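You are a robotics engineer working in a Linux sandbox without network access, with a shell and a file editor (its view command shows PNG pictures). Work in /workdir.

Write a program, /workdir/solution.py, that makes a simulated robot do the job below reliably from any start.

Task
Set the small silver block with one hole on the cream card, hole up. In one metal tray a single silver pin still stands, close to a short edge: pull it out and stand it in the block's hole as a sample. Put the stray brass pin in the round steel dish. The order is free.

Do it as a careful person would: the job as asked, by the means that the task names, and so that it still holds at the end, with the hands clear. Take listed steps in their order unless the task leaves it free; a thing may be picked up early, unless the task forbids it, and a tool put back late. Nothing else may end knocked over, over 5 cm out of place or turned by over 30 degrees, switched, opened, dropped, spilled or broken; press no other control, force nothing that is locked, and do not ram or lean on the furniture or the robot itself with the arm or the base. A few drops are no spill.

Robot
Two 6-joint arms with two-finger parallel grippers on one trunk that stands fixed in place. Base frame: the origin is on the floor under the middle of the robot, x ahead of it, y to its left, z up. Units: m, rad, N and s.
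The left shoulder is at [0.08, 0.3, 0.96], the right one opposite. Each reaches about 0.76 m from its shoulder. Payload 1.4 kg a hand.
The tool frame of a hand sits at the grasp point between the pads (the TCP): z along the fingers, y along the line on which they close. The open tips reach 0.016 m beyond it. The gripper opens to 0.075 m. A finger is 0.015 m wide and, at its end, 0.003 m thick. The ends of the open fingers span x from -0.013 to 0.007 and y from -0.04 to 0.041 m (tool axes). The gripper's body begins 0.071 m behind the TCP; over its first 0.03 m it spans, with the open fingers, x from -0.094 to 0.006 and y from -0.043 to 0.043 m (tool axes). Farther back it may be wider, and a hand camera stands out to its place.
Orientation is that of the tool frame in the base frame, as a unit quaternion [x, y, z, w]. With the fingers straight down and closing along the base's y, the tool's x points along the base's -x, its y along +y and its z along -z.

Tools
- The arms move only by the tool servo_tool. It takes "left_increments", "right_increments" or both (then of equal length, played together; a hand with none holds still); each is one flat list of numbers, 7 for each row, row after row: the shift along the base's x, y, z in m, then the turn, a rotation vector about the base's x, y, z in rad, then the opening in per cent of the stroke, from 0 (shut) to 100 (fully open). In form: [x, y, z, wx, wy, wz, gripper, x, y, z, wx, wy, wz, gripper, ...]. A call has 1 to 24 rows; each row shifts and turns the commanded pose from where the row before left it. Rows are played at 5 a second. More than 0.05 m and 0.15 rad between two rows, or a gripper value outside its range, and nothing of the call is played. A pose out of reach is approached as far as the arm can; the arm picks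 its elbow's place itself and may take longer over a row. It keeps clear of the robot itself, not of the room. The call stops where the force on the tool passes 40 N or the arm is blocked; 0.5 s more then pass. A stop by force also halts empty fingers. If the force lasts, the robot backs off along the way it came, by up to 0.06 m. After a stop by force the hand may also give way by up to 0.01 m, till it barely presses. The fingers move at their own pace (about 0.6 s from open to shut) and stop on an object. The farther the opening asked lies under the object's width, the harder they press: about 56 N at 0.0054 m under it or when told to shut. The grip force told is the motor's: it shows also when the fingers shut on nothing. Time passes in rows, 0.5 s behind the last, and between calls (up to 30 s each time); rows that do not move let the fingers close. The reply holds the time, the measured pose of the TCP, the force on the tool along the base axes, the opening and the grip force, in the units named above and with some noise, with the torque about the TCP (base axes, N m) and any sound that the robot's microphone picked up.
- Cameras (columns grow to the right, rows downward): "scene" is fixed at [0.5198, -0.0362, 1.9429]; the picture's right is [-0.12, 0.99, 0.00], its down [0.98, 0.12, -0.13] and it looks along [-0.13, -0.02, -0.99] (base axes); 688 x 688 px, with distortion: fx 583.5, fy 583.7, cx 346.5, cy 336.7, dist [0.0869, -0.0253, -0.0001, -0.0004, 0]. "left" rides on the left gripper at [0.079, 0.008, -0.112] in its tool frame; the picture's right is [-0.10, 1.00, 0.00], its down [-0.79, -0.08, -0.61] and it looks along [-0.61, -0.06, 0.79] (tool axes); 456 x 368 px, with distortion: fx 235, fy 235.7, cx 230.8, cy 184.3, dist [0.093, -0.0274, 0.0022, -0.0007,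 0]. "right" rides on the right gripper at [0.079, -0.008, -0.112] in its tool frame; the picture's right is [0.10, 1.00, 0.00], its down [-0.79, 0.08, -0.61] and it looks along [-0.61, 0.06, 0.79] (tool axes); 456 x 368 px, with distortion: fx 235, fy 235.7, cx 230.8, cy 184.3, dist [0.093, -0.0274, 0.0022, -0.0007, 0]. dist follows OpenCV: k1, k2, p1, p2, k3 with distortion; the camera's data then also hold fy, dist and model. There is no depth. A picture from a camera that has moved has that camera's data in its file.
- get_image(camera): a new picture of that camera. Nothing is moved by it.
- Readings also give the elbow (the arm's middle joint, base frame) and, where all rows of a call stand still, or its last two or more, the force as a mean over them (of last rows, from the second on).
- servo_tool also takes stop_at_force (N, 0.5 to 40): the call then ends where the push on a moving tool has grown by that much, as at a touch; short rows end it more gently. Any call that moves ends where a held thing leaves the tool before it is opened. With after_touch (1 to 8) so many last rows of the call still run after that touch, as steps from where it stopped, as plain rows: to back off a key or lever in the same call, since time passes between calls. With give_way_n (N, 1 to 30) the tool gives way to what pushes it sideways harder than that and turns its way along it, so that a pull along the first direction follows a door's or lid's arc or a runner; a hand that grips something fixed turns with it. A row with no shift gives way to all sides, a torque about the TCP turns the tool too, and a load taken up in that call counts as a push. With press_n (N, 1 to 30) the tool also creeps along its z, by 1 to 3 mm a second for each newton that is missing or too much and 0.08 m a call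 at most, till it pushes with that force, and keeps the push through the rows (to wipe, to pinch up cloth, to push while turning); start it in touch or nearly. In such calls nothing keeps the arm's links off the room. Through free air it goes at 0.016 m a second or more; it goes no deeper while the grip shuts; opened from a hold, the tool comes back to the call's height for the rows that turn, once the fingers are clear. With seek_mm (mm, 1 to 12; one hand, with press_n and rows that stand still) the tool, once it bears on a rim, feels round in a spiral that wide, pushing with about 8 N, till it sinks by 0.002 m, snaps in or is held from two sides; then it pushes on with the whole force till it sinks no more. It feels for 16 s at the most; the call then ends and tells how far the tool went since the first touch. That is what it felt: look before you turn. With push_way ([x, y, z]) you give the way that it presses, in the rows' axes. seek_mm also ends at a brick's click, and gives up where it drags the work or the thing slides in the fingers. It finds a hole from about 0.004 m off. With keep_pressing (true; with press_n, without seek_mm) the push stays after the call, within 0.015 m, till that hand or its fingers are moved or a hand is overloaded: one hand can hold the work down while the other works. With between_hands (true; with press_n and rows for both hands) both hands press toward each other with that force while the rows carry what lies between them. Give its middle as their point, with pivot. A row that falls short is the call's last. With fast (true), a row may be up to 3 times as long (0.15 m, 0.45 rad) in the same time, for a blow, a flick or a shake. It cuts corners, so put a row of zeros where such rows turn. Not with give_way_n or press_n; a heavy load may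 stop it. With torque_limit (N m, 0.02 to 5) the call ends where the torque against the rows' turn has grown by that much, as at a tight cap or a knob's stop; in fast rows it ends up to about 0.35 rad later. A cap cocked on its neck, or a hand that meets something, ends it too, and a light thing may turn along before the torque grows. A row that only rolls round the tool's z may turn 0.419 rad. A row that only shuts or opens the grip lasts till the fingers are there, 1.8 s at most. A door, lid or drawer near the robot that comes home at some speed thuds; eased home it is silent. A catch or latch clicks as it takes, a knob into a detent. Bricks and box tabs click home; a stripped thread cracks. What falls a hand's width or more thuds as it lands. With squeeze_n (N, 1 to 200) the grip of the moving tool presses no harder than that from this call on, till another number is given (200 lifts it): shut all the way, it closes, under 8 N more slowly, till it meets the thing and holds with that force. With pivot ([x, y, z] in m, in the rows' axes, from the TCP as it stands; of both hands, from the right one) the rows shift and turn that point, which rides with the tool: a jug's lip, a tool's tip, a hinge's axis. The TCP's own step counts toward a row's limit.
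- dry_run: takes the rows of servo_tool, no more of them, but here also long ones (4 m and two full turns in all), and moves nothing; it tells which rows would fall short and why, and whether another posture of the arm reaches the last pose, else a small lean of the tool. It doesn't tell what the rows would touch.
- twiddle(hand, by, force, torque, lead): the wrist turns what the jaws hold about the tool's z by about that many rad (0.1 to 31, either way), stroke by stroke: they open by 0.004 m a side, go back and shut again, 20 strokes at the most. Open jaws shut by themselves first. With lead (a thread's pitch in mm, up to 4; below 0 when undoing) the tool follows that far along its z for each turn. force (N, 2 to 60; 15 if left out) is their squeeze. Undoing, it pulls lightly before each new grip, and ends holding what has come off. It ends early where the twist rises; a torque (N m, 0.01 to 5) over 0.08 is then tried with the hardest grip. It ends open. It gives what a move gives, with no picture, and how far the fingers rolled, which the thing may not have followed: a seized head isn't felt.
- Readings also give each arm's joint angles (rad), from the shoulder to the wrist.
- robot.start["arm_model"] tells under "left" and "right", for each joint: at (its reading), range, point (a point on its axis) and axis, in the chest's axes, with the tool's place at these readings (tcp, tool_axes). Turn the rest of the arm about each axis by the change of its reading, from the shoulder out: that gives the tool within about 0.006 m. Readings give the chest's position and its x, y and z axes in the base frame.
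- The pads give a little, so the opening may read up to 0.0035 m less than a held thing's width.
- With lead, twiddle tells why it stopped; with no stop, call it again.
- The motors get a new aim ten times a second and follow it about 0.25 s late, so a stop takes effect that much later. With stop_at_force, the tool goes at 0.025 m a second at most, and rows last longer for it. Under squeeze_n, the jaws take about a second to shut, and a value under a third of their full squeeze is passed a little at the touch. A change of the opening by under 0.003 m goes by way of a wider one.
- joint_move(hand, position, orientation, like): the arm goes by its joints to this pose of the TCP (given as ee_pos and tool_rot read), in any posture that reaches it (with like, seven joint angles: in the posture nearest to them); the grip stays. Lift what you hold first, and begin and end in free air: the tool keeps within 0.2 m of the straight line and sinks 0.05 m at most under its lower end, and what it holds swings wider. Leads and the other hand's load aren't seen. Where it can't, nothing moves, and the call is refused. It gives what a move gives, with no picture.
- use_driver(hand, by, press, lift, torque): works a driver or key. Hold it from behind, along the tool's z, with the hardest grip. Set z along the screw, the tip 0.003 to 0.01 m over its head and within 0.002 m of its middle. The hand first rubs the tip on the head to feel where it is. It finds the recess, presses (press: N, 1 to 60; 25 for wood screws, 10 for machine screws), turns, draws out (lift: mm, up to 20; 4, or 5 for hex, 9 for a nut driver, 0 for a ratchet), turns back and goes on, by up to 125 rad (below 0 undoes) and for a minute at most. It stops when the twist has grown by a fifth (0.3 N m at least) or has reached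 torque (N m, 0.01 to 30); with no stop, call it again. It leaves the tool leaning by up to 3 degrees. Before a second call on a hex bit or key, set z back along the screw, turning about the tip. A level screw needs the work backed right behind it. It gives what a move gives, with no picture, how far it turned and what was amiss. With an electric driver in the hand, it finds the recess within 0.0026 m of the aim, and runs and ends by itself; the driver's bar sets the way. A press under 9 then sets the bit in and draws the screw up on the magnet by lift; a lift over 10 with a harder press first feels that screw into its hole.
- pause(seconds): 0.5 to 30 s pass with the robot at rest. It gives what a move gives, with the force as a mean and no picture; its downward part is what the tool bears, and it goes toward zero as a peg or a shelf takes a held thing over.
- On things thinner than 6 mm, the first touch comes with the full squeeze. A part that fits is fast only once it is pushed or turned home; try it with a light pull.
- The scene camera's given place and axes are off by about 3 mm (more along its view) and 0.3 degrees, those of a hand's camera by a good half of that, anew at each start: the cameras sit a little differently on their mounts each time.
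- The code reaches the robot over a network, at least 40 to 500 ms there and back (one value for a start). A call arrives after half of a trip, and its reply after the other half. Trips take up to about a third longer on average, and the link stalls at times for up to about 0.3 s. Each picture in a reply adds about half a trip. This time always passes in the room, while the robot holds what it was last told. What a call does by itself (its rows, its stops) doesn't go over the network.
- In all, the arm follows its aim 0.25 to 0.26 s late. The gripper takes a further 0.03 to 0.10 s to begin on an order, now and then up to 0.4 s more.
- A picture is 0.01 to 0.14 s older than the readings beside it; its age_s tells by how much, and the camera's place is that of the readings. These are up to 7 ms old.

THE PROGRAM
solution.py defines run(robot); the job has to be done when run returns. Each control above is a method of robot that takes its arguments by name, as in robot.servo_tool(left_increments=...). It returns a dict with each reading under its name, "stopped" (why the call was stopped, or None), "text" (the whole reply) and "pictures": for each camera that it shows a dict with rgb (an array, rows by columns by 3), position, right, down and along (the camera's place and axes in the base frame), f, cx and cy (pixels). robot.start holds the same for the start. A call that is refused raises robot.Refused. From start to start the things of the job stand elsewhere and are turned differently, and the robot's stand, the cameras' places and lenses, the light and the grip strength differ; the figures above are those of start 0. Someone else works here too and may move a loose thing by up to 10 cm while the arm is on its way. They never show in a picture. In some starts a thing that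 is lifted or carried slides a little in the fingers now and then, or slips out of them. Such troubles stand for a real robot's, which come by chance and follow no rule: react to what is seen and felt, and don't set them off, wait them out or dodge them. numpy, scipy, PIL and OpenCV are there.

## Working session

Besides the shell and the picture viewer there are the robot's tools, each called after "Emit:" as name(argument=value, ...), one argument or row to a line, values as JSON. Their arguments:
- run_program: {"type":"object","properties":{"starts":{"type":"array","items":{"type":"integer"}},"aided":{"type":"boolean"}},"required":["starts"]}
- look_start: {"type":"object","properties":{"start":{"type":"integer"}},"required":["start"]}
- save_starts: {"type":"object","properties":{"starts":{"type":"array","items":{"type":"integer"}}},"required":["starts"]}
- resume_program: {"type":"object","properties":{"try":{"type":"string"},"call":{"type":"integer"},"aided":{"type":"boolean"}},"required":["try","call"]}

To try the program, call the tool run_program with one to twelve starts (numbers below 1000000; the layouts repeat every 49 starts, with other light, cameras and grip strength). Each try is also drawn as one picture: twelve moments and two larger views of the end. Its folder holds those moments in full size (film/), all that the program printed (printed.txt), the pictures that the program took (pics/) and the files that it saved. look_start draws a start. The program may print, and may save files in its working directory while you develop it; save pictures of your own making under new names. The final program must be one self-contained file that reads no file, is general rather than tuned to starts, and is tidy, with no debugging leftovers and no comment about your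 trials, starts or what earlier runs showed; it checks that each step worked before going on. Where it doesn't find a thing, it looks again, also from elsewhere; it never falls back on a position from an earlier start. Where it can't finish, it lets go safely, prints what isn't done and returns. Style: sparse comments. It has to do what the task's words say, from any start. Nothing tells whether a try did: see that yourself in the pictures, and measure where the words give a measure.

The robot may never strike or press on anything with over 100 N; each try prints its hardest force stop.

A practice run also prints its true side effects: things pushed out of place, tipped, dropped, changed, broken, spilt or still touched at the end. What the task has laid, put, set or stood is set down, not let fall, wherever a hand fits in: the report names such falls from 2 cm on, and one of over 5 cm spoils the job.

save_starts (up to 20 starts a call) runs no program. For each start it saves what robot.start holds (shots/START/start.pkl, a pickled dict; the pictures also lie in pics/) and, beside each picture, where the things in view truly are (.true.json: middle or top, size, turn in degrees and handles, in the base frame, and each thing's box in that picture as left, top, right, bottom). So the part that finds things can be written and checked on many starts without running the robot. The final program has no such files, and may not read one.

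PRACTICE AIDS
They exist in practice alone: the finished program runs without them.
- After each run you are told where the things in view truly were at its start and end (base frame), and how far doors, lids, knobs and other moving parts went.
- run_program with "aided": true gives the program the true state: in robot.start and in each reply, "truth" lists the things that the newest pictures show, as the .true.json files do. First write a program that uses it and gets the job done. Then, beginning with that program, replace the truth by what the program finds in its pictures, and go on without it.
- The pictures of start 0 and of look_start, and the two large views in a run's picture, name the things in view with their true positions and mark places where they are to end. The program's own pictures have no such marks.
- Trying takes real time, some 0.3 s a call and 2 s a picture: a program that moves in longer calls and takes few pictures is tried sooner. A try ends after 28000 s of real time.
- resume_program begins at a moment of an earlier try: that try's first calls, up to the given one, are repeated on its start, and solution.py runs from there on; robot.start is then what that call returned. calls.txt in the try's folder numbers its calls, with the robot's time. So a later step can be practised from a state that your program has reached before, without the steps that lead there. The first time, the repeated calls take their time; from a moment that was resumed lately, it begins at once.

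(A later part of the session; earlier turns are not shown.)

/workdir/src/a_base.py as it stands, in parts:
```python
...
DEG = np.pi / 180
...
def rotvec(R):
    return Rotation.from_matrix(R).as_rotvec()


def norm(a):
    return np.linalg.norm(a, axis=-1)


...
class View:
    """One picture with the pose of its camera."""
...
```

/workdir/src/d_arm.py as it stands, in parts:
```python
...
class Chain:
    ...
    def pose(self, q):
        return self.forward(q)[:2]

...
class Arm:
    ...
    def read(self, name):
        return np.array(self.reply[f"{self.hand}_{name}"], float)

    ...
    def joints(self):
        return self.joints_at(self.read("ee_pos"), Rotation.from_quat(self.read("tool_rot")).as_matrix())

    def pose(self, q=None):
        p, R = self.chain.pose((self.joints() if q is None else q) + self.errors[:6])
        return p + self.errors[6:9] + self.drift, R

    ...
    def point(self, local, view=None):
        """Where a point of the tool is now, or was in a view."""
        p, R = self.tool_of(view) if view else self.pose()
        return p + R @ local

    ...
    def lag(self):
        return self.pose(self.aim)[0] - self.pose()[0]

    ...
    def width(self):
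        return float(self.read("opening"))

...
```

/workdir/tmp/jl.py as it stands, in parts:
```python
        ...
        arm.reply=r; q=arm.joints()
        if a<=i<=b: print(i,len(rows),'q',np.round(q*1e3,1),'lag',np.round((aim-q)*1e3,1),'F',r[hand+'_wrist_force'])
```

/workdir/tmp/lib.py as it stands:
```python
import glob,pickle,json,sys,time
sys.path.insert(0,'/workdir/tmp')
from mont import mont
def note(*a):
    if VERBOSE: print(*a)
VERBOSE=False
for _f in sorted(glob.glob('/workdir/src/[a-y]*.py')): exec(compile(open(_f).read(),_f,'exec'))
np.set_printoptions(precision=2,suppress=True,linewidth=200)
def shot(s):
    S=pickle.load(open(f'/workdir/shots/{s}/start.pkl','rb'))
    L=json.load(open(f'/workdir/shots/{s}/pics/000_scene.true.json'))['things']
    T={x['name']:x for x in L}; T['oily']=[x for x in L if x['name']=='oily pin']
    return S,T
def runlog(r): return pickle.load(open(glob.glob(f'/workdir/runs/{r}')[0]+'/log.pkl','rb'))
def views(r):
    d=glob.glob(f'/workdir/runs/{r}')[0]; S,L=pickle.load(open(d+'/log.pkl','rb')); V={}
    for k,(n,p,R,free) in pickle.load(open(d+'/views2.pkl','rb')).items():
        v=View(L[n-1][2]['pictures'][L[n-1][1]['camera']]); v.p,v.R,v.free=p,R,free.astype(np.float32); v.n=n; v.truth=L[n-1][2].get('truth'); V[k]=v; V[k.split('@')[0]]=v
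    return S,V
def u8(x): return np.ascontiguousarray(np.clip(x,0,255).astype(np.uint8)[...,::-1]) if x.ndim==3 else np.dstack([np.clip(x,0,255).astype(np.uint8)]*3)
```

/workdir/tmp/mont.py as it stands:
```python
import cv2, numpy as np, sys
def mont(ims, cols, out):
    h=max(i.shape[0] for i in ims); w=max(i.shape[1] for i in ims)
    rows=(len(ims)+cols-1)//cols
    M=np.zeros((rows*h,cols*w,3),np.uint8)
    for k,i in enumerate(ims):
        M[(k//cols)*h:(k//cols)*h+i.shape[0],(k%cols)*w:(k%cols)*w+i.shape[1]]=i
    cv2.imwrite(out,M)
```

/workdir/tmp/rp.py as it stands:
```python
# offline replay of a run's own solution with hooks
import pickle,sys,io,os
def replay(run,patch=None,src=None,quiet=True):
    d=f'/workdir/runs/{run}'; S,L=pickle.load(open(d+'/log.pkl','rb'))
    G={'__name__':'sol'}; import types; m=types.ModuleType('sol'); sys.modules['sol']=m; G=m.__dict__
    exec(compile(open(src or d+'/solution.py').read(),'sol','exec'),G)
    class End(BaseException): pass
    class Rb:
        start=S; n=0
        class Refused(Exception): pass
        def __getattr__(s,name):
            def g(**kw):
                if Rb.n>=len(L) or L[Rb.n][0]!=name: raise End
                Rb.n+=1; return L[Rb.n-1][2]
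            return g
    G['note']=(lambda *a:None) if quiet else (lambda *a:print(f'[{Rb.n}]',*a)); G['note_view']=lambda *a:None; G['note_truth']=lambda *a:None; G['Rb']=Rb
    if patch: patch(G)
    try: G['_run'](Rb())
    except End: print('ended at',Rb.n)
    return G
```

```bash
cd /workdir && cat > tmp/k2.py <<'E'
from rp import *
import numpy as np,sys
np.set_printoptions(precision=1,suppress=True,linewidth=200)
run=sys.argv[1]; R=[tuple(map(int,a.split('-'))) for a in sys.argv[2:]]
def patch(G):
    old=G['Arm'].play
    def play(s,path):
        try: old(s,path)
        finally:
            n=G['Rb'].n
            if any(a<=n<=b for a,b in R):
                print(n,len(path),'tip',s.point(G['TIP'])*1e3,'goal-pose',(s.pose(s.goal)[0]-s.pose()[0])*1e3,'lag',s.lag()*1e3,'jl',(s.aim-s.joints())*1e3,'F',s.read('wrist_force'),'w',round(s.width()*1e3,1))
    G['Arm'].play=play; G['print']=lambda *a:None
replay(run,patch)
E
cd tmp && python k2.py 017_start114 11-19 31-44 56-64 76-98
```

```text
11 5 tip [612.8  50.2 968.7] goal-pose [ 1.4 -1.8  1.1] lag [ 1.4 -1.8  1.1] jl [  3.2  14.4 -28.6  13.8   6.9   2.4] F [-7.7  4.3 -4.1] w 54.1
12 15 tip [627.   49.6 940.2] goal-pose [ 2.5 -0.6 -4.4] lag [ 2.5 -0.6 -4.4] jl [ -1.3  16.4 -13.1  -1.9  -1.9  -4.9] F [ 1.5 -1.2  2.2] w 54.1
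13 9 tip [627.7  49.7 937.6] goal-pose [ 1.7 -0.7 -1.8] lag [ 3.2 -1.1 -4.4] jl [ -0.9  22.8 -24.7   3.9  -1.2  -5.3] F [-1.7  0.2  0.6] w 54.1
15 10 tip [636.1  50.4 928.2] goal-pose [ 0.5 -0.6 -0.3] lag [ 1.9 -1.  -3. ] jl [  0.9  20.6 -27.7  11.9   2.9  -4. ] F [-5.5  3.5 -0.6] w 54.1
16 2 tip [635.9  49.1 927.7] goal-pose [ 0.9  0.4 -2.3] lag [ 2.4  0.  -5. ] jl [ -1.1  19.3 -17.3   2.6   2.3  -3.5] F [-3.9  1.5  0.2] w 54.1
17 2 tip [636.4  50.4 927.4] goal-pose [ 0.8 -0.6 -4.5] lag [ 2.2 -0.9 -7.2] jl [  0.6  20.2 -10.3  -5.3   2.7  -4.3] F [-2.5  1.1  1.3] w 54.1
18 1 tip [635.7  51.3 926.1] goal-pose [ 0.8 -1.5  0.3] lag [ 0.9 -1.2  0.2] jl [  1.4  10.9 -21.1  11.4   1.3  -1.2] F [ 5.8 -3.3  1.7] w 54.1
19 2 tip [635.2  50.4 925.7] goal-pose [ 1.3 -0.5  0.7] lag [ 1.4 -0.2  0.6] jl [ -0.7  10.7 -22.3  12.2  -0.2  -2.8] F [-2.5  0.8 -0.9] w 0.0
31 5 tip [613.1  70.9 967.7] goal-pose [ 2.  -2.8  2.1] lag [ 2.1 -2.4  2. ] jl [  1.5  14.5 -31.6  12.7  -1.1   3.1] F [ 5.5 -3.5  1.7] w 54.1
32 15 tip [628.2  69.7 940.2] goal-pose [ 1.5 -1.  -4.3] lag [ 1.6 -0.7 -4.3] jl [ -1.7  18.4 -20.1   8.9  -6.3  -2.6] F [-5.9  2.5 -2.1] w 54.1
33 9 tip [628.1  69.6 938.1] goal-pose [ 1.6 -1.  -2.3] lag [ 2.6 -1.2 -4.9] jl [ -2.5  23.7 -27.5  10.3  -9.7  -3.4] F [-6.3  3.1 -2.4] w 54.1
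35 10 tip [635.   70.2 926.2] goal-pose [ 1.3 -1.   1.6] lag [ 2.3 -1.2 -1.2] jl [ -2.   13.1 -19.4   4.3  -8.7  -1.8] F [-3.3  1.3 -0.5] w 54.1
36 9 tip [636.2  69.  927. ] goal-pose [ 0.2 -0.   0.8] lag [ 1.9 -0.8 -1. ] jl [ -0.9  16.9 -28.5  14.3  -2.6   0.4] F [ 3.1 -1.1  1.2] w 54.1
37 2 tip [635.8  69.2 924. ] goal-pose [ 0.6 -0.1  1.2] lag [ 2.3 -0.9 -0.5] jl [ -1.   12.8 -20.2   5.   -2.8  -0.5] F [ 4.2 -1.5  1.2] w 54.1
38 2 tip [636.   68.6 922.5] goal-pose [0.7 0.4 0.3] lag [ 2.5 -0.4 -1.4] jl [ -2.5  14.6 -21.2   6.2  -5.5  -2.8] F [ 9.  -4.2  1.6] w 54.1
39 2 tip [637.5  68.5 920.7] goal-pose [-0.5  0.7 -0.4] lag [ 1.2 -0.1 -2.2] jl [ -1.9  13.2 -18.4   9.9  -5.   -1.6] F [ 1.5 -0.8  0.8] w 54.1
40 1 tip [639.4  67.8 920.9] goal-pose [-2.8  1.6 -1.5] lag [-1.1  0.7 -3.3] jl [ -1.5   9.1 -11.2  16.   -4.9  -1.8] F [ 5.2 -3.8  1.8] w 54.1
41 1 tip [640.6  67.3 920.6] goal-pose [-4.4  2.6 -2.2] lag [-2.6  1.7 -3.9] jl [ -2.1  10.1 -15.7  29.2  -5.7  -2.6] F [ 7.7 -5.5  2.1] w 54.1
42 1 tip [640.4  67.7 920.6] goal-pose [-4.7  2.6 -3.1] lag [-2.9  1.7 -4.9] jl [ -1.6  12.4 -17.6  32.3  -4.6  -2.1] F [ 9.2 -5.2  2. ] w 54.1
43 1 tip [640.7  67.3 920.4] goal-pose [-5.4  3.5 -3.9] lag [-3.6  2.6 -5.7] jl [ -3.2  10.6 -13.7  33.9  -8.1  -3.8] F [ 7.  -3.9  1.9] w 54.1
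44 2 tip [640.9  68.  920. ] goal-pose [-5.6  2.8 -3.5] lag [-3.8  1.9 -5.3] jl [ -1.5   8.7 -10.3  30.2  -5.9  -3.3] F [ 4.9 -3.3  2.5] w 45.2
56 5 tip [614.9  69.4 977.5] goal-pose [ 1.1 -1.5 -7.6] lag [ 1.2 -1.6 -7.8] jl [  2.8  33.1 -36.8  22.4   5.7   4.4] F [-1.7  2.5 -0.6] w 54.1
57 15 tip [626.8  68.9 936. ] goal-pose [ 2.8 -0.3 -0.2] lag [ 2.8 -0.3 -0.5] jl [ -2.   21.6 -38.2  17.4  -2.7  -4.6] F [-3.3  1.1 -0.8] w 54.1
59 10 tip [634.8  70.  930. ] goal-pose [ 1.2 -1.1 -2.2] lag [ 1.3 -1.1 -2.4] jl [  0.7  18.1 -26.2  12.5  -0.7  -1.2] F [ 1.4 -0.3  0.8] w 54.1
60 9 tip [634.7  68.4 929.6] goal-pose [ 1.3  0.5 -1.8] lag [ 2.1 -0.1 -3.4] jl [ -1.1  19.6 -24.7   8.9  -0.2  -3.2] F [-1.9  1.2 -0.2] w 54.1
61 9 tip [635.3  69.1 929.8] goal-pose [ 0.7 -0.1 -2. ] lag [ 2.3 -0.5 -4.7] jl [  0.   22.8 -25.6   7.8   2.7  -2.8] F [-2.3  0.4 -0.7] w 54.1
62 2 tip [635.5  69.  929.6] goal-pose [ 0.9 -0.2 -4.3] lag [ 2.4 -0.6 -7. ] jl [  0.3  26.1 -23.7   5.1   4.   -2.6] F [-1.2  1.1  1.8] w 54.1
63 1 tip [635.4  69.1 929.5] goal-pose [ 0.6 -0.2 -0.9] lag [ 0.7  0.1 -1. ] jl [  0.8   9.4 -14.2   7.3   5.   -2.7] F [ 4.1 -1.5  1.1] w 54.1
64 2 tip [633.3  70.5 925.2] goal-pose [ 2.7 -1.5  3.4] lag [ 2.8 -1.1  3.3] jl [ -0.6  13.5 -34.7  13.1  -1.3  -1.1] F [-4.   2.5 -2.1] w 0.0
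76 5 tip [622.4  70.2 973.7] goal-pose [ 1.2 -2.9 -3.9] lag [ 1.3 -2.6 -3.9] jl [  3.4  26.3 -36.2  19.2   3.3   6.5] F [-9.3  5.  -3. ] w 54.1
77 15 tip [635.2  69.6 937.1] goal-pose [ 2.8 -1.5 -1.3] lag [ 2.9 -1.1 -1.4] jl [ -1.4  27.5 -47.2  23.6  -4.   -1. ] F [-2.9  0.9 -0.9] w 54.1
79 10 tip [642.7  69.6 933.2] goal-pose [ 2.1 -0.8 -5.3] lag [ 2.2 -0.4 -5.4] jl [ -2.1  27.  -33.5  15.4  -4.7  -2.6] F [-2.6  1.2  0.1] w 54.1
80 9 tip [643.5  69.  926.2] goal-pose [ 1.1 -0.2  1.6] lag [ 2.5 -0.3 -1.7] jl [ -2.8  25.1 -42.8  22.3  -5.5  -0.4] F [-9.9  4.6 -3.5] w 54.1
81 9 tip [643.7  69.5 927.8] goal-pose [ 0.9 -0.8  0. ] lag [ 2.3 -0.7 -3.8] jl [ -1.3  32.5 -50.5  27.5  -2.5  -0.4] F [-5.9  3.  -1.7] w 54.1
82 2 tip [643.4  69.1 926.9] goal-pose [ 1.7 -0.7 -1.6] lag [ 3.1 -0.5 -5.4] jl [ -1.7  31.9 -41.7  16.8  -1.1   0.4] F [-7.6  3.6 -0.5] w 54.1
83 2 tip [644.4  68.  927.2] goal-pose [ 1.3  0.2 -4.4] lag [ 2.7  0.3 -8.1] jl [ -2.9  31.7 -32.7  12.9  -1.8   0.3] F [-0.1  0.4  1.9] w 54.1
84 1 tip [643.4  69.9 921.7] goal-pose [ 1.2 -1.1  4.4] lag [ 1.5 -0.4  4.3] jl [ -1.2  12.4 -39.4  24.9  -2.5   1.4] F [13.9 -6.4  3.3] w 54.1
85 2 tip [642.7  69.4 921.3] goal-pose [ 1.9 -0.7  4.9] lag [ 2.2 -0.   4.7] jl [ -1.6  14.9 -44.8  26.5  -0.4  -0.1] F [-3.1  1.2 -0.1] w 38.7
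86 2 tip [642.8  69.3 936.8] goal-pose [ 2.  -0.6 -3. ] lag [ 2.3  0.1 -3.2] jl [ -1.9  25.4 -38.   19.1  -1.1  -0.7] F [-9.2  4.5 -2. ] w 38.7
87 2 tip [636.8  70.1 936.7] goal-pose [ 2.  -1.6 10.2] lag [ 2.3 -1.  10. ] jl [  0.7   6.5 -43.7  21.    4.7   4.6] F [ 1.6 -0.1 -1.9] w 38.7
88 18 tip [612.8 331.9 950. ] goal-pose [ 1.6 -0.1 -3. ] lag [ 1.6  0.4 -3. ] jl [ -1.5  27.6 -41.   25.4  -2.8   0.4] F [-6.8 -0.6 -2.1] w 38.7
90 10 tip [609.6 334.6 930. ] goal-pose [ 3.5 -0.2  5.9] lag [3.4 0.4 5.9] jl [ -0.6   4.9 -27.1   7.4  -0.7   0.1] F [-1.8 -1.1 -1.6] w 38.7
91 9 tip [613.1 334.5 937.4] goal-pose [ 0.2 -0.1 -1.4] lag [2.2 0.3 2.1] jl [ -0.2   8.7 -21.8   7.9   0.9   0.8] F [-5.3  0.  -2.5] w 38.7
92 3 tip [613.3 335.2 936.2] goal-pose [ 0.2 -0.8 -4.2] lag [ 2.2 -0.4 -0.7] jl [ 1.2  5.3 -4.6 -5.7  1.7  2. ] F [ 4.1 -0.6  2.5] w 38.7
93 3 tip [612.9 334.6 930.6] goal-pose [ 0.6 -0.6 -2.6] lag [ 2.7 -0.2  0.9] jl [ 1.1  1.2 -2.1 -9.9  2.2  1.4] F [ 3.7 -0.1  1.8] w 38.7
94 3 tip [613.2 334.7 925.3] goal-pose [ 0.4 -0.7 -1.3] lag [ 2.5 -0.2  2.2] jl [  0.7  -2.7   0.6 -11.4   0.5   1.7] F [6.4 0.1 1.6] w 38.7
95 3 tip [612.8 334.7 917.8] goal-pose [ 0.8 -0.9  2.2] lag [ 3.  -0.4  5.7] jl [  1.3  -3.6 -10.4  -3.2   1.2   1.8] F [6.9 0.5 1.6] w 38.7
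96 3 tip [613.1 334.7 915. ] goal-pose [ 0.6 -1.   1.1] lag [ 2.9 -0.6  4.7] jl [ 1.4 -2.3 -9.1 -4.1  0.6  0.2] F [ 5.6 -0.2  2.7] w 38.7
97 1 tip [613.3 334.8 915. ] goal-pose [ 0.5 -1.2  0.1] lag [ 2.8 -0.8  3.6] jl [ 1.9 -3.8 -2.5 -9.2  0.8  0.6] F [5.6 0.1 1.1] w 38.7
98 1 tip [613.6 334.2 913.5] goal-pose [ 0.1 -0.7  0.6] lag [ 2.4 -0.3  4.1] jl [ 0.8 -5.4 -1.6 -8.4  0.8  1.6] F [5.2 0.2 1.5] w 38.7
```

```bash
cd /workdir && nproc && cat > tmp/k3.py <<'E'
from rp import *
import numpy as np,sys,inspect
np.set_printoptions(precision=1,suppress=True,linewidth=200)
run=sys.argv[1]
def patch(G):
    old=G['Arm'].play; od=G['Arm'].descend; cur=[]
    def play(s,path):
        old(s,path)
        cur.append((s.pose()[0][2]*1e3,(s.pose(s.goal)[0]-s.pose()[0])[2]*1e3,s.lag()[2]*1e3))
    def descend(s,p,R,*a):
        cur.clear(); who=inspect.stack()[1].function
        r=od(s,p,R,*a); c=np.array(cur[:-1] if r else cur)
        if len(c):
            free=c[c[:,0]>c[-1,0]+1.5]
            print(run[4:],who,r,'reach %.2f'%np.hypot(*(p-s.chain.points[0])[:2]),'end z-p %.1f'%(c[-1,0]-p[2]*1e3),'end',c[-1,1:],'free min',free[:,1:].min(0) if len(free) else '')
        return r
    G['Arm'].play=play; G['Arm'].descend=descend; G['print']=lambda *a:None
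replay(run,patch)
E
cd tmp && ls ../runs | grep -E '^(015|017)_' | xargs -P 4 -n 1 python k3.py > k3.txt 2>&1; sort -k2,2 -s k3.txt | cut -c1-110
```

```text
2
start101 land_pin True reach 0.44 end z-p 15.0 end [-9.  -7.3] free min [-5.8 -4.1]
start102 land_pin True reach 0.38 end z-p 16.6 end [-8.1 -8.1] free min [-2.9 -2.9]
start103 land_pin True reach 0.47 end z-p 16.2 end [-7.7 -7.7] free min [-5.1 -5.1]
start100 land_pin True reach 0.44 end z-p 14.9 end [-8.9 -8.2] free min [-1.4 -0.7]
start98 land_pin True reach 0.56 end z-p 18.8 end [-10.3  -7.6] free min [-6.  -3.2]
start105 land_pin True reach 0.46 end z-p 17.1 end [-8.6 -7.8] free min [-3.2 -2.5]
start104 land_pin True reach 0.43 end z-p 18.1 end [-9.6 -7.8] free min [1.1 2.9]
start99 land_pin True reach 0.47 end z-p 17.7 end [-9.2 -7.6] free min [-4.2 -2.6]
start108 land_pin True reach 0.41 end z-p 18.7 end [-7.7 -6.7] free min [-2.4 -1.4]
start106 land_pin True reach 0.48 end z-p 15.2 end [-9.2 -7.5] free min [-2.5 -0.8]
start109 land_pin True reach 0.47 end z-p 17.7 end [-6.7 -6.7] free min [-2.3 -2.3]
start110 land_pin True reach 0.44 end z-p 14.9 end [-11.4  -6.8] free min [-3.8  0.8]
start113 land_pin True reach 0.37 end z-p 15.2 end [-6.7 -6.7] free min [-4.1 -4.1]
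start111 land_pin True reach 0.49 end z-p 18.0 end [-7. -7.] free min [0.4 0.4]
start112 land_pin True reach 0.37 end z-p 17.3 end [-8.8 -6.5] free min [-3.5 -1.2]
start114 land_pin True reach 0.55 end z-p 16.4 end [-10.4  -7.8] free min [-4.4 -1.8]
start117 land_pin True reach 0.43 end z-p 16.7 end [-10.7  -7.1] free min [-2.7  0.9]
start115 land_pin True reach 0.37 end z-p 18.9 end [-7.9 -7. ] free min [-4.  -3.1]
start116 land_pin True reach 0.46 end z-p 17.4 end [-6.4 -6.4] free min [0.7 0.7]
start101 pick_lying False reach 0.55 end z-p -0.6 end [-1.4 -1.7] free min [-4.  -4.2]
start102 pick_lying False reach 0.55 end z-p 0.3 end [-0.3  0.5] free min [0.1 0.9]
start103 pick_lying False reach 0.59 end z-p 0.2 end [-1.8 -4.1] free min [-1.7 -4. ]
start100 pick_lying False reach 0.47 end z-p 0.2 end [0.5 4.5] free min [-0.1  3.9]
start98 pick_lying False reach 0.56 end z-p 0.5 end [ 0.  -2.1] free min [-1.  -3.1]
start105 pick_lying False reach 0.48 end z-p -2.0 end [0.9 2.8] free min [-1.2  0.7]
start104 pick_lying False reach 0.57 end z-p 0.2 end [5.3 5.4] free min 
start99 pick_lying False reach 0.61 end z-p -0.1 end [-1.9 -1.7] free min [-3.2 -3. ]
start108 pick_lying False reach 0.58 end z-p 0.2 end [-0.7 -3.5] free min [-3.1 -5.8]
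start106 pick_lying False reach 0.58 end z-p -0.2 end [ 0.7 -1.8] free min [-3.5 -5.9]
start109 pick_lying False reach 0.59 end z-p 0.2 end [-4.2 -4.2] free min [-4.1 -4.1]
start107 pick_lying False reach 0.55 end z-p -0.3 end [1.3 0.9] free min [ 0.2 -0.1]
start110 pick_lying False reach 0.50 end z-p 0.5 end [ 0.  -0.6] free min [-2.5 -3.1]
start113 pick_lying False reach 0.48 end z-p -0.4 end [-3.4  0.8] free min [-4.9 -0.8]
start111 pick_lying False reach 0.53 end z-p 0.5 end [-4.7 -2.2] free min [-5.  -2.4]
start112 pick_lying False reach 0.54 end z-p -0.8 end [-1.7 -1.7] free min [-3.3 -3.3]
start114 pick_lying True reach 0.62 end z-p 7.5 end [-4.5 -7.2] free min 
start114 pick_lying False reach 0.61 end z-p 0.4 end [-3.9 -5.7] free min [ 0.3 -1.4]
start114 pick_lying True reach 0.61 end z-p 9.8 end [-4.3 -7. ] free min 
start114 pick_lying True reach 0.62 end z-p 7.4 end [-4.4 -8.1] free min 
start117 pick_lying False reach 0.60 end z-p -0.4 end [-1.6 -0.5] free min [-2.8 -1.7]
start115 pick_lying False reach 0.61 end z-p 0.4 end [0.1 3.8] free min [-1.5  2.2]
start116 pick_lying False reach 0.51 end z-p 0.2 end [1.7 7.8] free min [-0.6  5.6]
start101 set_down True reach 0.61 end z-p 18.3 end [-6.8 -6.8] free min 
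start102 set_down True reach 0.51 end z-p 16.8 end [-7.8 -7.8] free min 
start103 set_down True reach 0.65 end z-p 15.8 end [-6.8 -6.8] free min 
start100 set_down True reach 0.56 end z-p 19.4 end [-7.9 -7.9] free min 
start98 set_down True reach 0.42 end z-p 12.0 end [-8.  -6.5] free min 
start105 set_down True reach 0.41 end z-p 22.2 end [-8.2 -8.2] free min 
start104 set_down True reach 0.62 end z-p 28.8 end [-12.3  -7.7] free min 
start99 set_down True reach 0.62 end z-p 15.2 end [-6.2 -6.2] free min 
start99 set_down True reach 0.62 end z-p 11.7 end [-7.7 -6.5] free min 
start108 set_down True reach 0.59 end z-p 16.6 end [-5.1 -6.5] free min 
start106 set_down True reach 0.61 end z-p 17.6 end [-6.1 -6.1] free min 
start109 set_down True reach 0.59 end z-p 13.7 end [-7.2 -7.4] free min 
start107 set_down True reach 0.55 end z-p 38.1 end [-21.6 -45.9] free min 
start107 set_down True reach 0.54 end z-p 36.7 end [-20.2 -39.1] free min 
start110 set_down True reach 0.61 end z-p 13.3 end [-6.8 -6.8] free min 
start111 set_down True reach 0.39 end z-p 13.1 end [-6.6 -6.6] free min 
start112 set_down True reach 0.63 end z-p 17.4 end [-10.9  -7.7] free min 
start114 set_down True reach 0.54 end z-p 18.3 end [-4.3 -6.4] free min 
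start117 set_down True reach 0.58 end z-p 16.1 end [-7.1 -7.1] free min 
start107 stand_pin True reach 0.56 end z-p 37.8 end [-7.8 -7.8] free min [-2.5 -2.5]
start101 stow_brass False reach 0.48 end z-p -0.9 end [1.5 7.7] free min [-1.3  4.9]
start102 stow_brass False reach 0.40 end z-p -0.3 end [-3.4 -2.7] free min [-3.8 -3.1]
start103 stow_brass False reach 0.56 end z-p -0.4 end [-5.5 -7.5] free min [-4.9 -6.9]
start100 stow_brass False reach 0.41 end z-p -0.1 end [-0.8  2.8] free min [-1.5  2.2]
start98 stow_brass False reach 0.47 end z-p -1.3 end [0.1 4.3] free min [-4.8 -0.6]
start105 stow_brass False reach 0.47 end z-p 0.3 end [3.1 4.9] free min [-1.8  0. ]
start104 stow_brass True reach 0.59 end z-p 0.6 end [-5.4 -6.1] free min [-1.2 -1.9]
start99 stow_brass False reach 0.64 end z-p -2.0 end [10.  10.3] free min [6.5 6.9]
start108 stow_brass False reach 0.41 end z-p 0.4 end [-2.2  0.9] free min [-2.9  0.2]
start106 stow_brass False reach 0.60 end z-p -2.6 end [-3.4 -5.9] free min [-6.  -8.5]
start109 stow_brass False reach 0.62 end z-p -0.2 end [-4.4 -2.6] free min [-4.6 -2.8]
start107 stow_brass False reach 0.52 end z-p 0.1 end [0.6 3.8] free min [1.5 4.8]
start110 stow_brass False reach 0.53 end z-p 0.3 end [5.7 6.4] free min [1.9 2.6]
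start113 stow_brass False reach 0.49 end z-p -0.3 end [1.4 5.7] free min [1.1 5.3]
start111 stow_brass False reach 0.59 end z-p -3.1 end [-1.   1.9] free min [-4.1 -1.2]
start112 stow_brass False reach 0.55 end z-p -0.2 end [-5.8 -8.6] free min [-6.1 -8.9]
start114 stow_brass False reach 0.55 end z-p -0.5 end [0.6 4.1] free min [-4.2 -0.7]
start117 stow_brass False reach 0.49 end z-p -1.8 end [2.6 5.8] free min [0.8 4. ]
start115 stow_brass False reach 0.64 end z-p -0.9 end [6.9 5.6] free min [ 0.5 -0.8]
start116 stow_brass False reach 0.48 end z-p 0.2 end [1.8 7.5] free min [-2.3  3.4]
```

```bash
cd /workdir && cat > tmp/k1.py <<'E'
from lib import *
import sys,os
al=[]
for r in sorted(os.listdir('../runs')):
    if r[:3] not in('015','017'): continue
    S,L=runlog(r); last={'left':S,'right':S}; out=[]; M={}
    for h in last:
        v=View(S['pictures'][h]); R=Rotation.from_quat(S[h+'_tool_rot']).as_matrix(); M[h]=R.T@v.R,R.T@(v.p-S[h+'_ee_pos'])
    for i,(n,kw,rep) in enumerate(L,1):
        if n=='get_image' and kw['camera']!='scene':
            h=kw['camera']; v=View(rep['pictures'][h]); R=v.R@M[h][0].T; p=v.p-R@M[h][1]
            d=norm(p-last[h][h+'_ee_pos'])*1e3; a=norm(rotvec(R@Rotation.from_quat(last[h][h+'_tool_rot']).as_matrix().T))/DEG
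            al.append((d,a))
            if d>1: out.append((i,round(float(d),1),round(float(a),2)))
        for h in last:
            if f'{h}_ee_pos' in rep: last[h]=rep
    print(r,out)
print(np.percentile(al,[50,75,90,95,99],axis=0).T,len(al))
E
cd tmp && python k1.py
```

```text
015_start100 [(37, 1.2, 0.22)]
015_start101 [(69, 1.1, 0.11), (71, 1.0, 0.06), (77, 1.1, 0.04)]
015_start102 [(26, 1.6, 0.08)]
015_start103 [(41, 3.7, 0.58), (99, 2.7, 0.45)]
015_start104 [(22, 1.2, 0.21)]
015_start105 [(36, 1.3, 0.18), (38, 1.3, 0.18)]
015_start98 [(124, 1.0, 0.16)]
015_start99 [(37, 3.3, 0.28), (39, 1.8, 0.31), (140, 2.6, 0.28)]
017_start106 [(8, 3.8, 0.44), (76, 1.5, 0.16)]
017_start107 [(8, 1.1, 0.19), (41, 4.7, 0.64), (47, 3.5, 0.62), (49, 2.7, 0.45), (53, 4.5, 0.76), (59, 3.5, 0.63), (65, 4.6, 0.67), (69, 8.9, 1.26), (103, 2.6, 0.42), (122, 4.2, 0.76), (126, 7.4, 1.1), (130, 7.9, 1.16), (151, 3.2, 0.45)]
017_start108 [(8, 1.5, 0.37), (41, 1.4, 0.13)]
017_start109 [(41, 1.8, 0.45), (101, 1.0, 0.13), (105, 1.4, 0.38)]
017_start110 [(39, 1.1, 0.11), (41, 1.1, 0.14), (125, 1.0, 0.18)]
017_start111 [(30, 1.2, 0.38), (49, 2.6, 0.32), (89, 1.1, 0.21)]
017_start112 [(7, 3.7, 0.56), (19, 1.6, 0.18), (25, 2.5, 0.26), (62, 1.6, 0.14)]
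017_start113 [(7, 1.0, 0.19), (39, 2.8, 0.62)]
017_start114 [(30, 1.1, 0.22), (106, 3.0, 0.44), (166, 2.0, 0.3), (170, 2.9, 0.55), (174, 1.5, 0.36)]
017_start115 []
017_start116 []
017_start117 [(8, 1.1, 0.18), (15, 1.1, 0.15)]
[[0.49 0.68 0.99 1.6  4.31]
 [0.13 0.17 0.22 0.3  0.65]] 559
```

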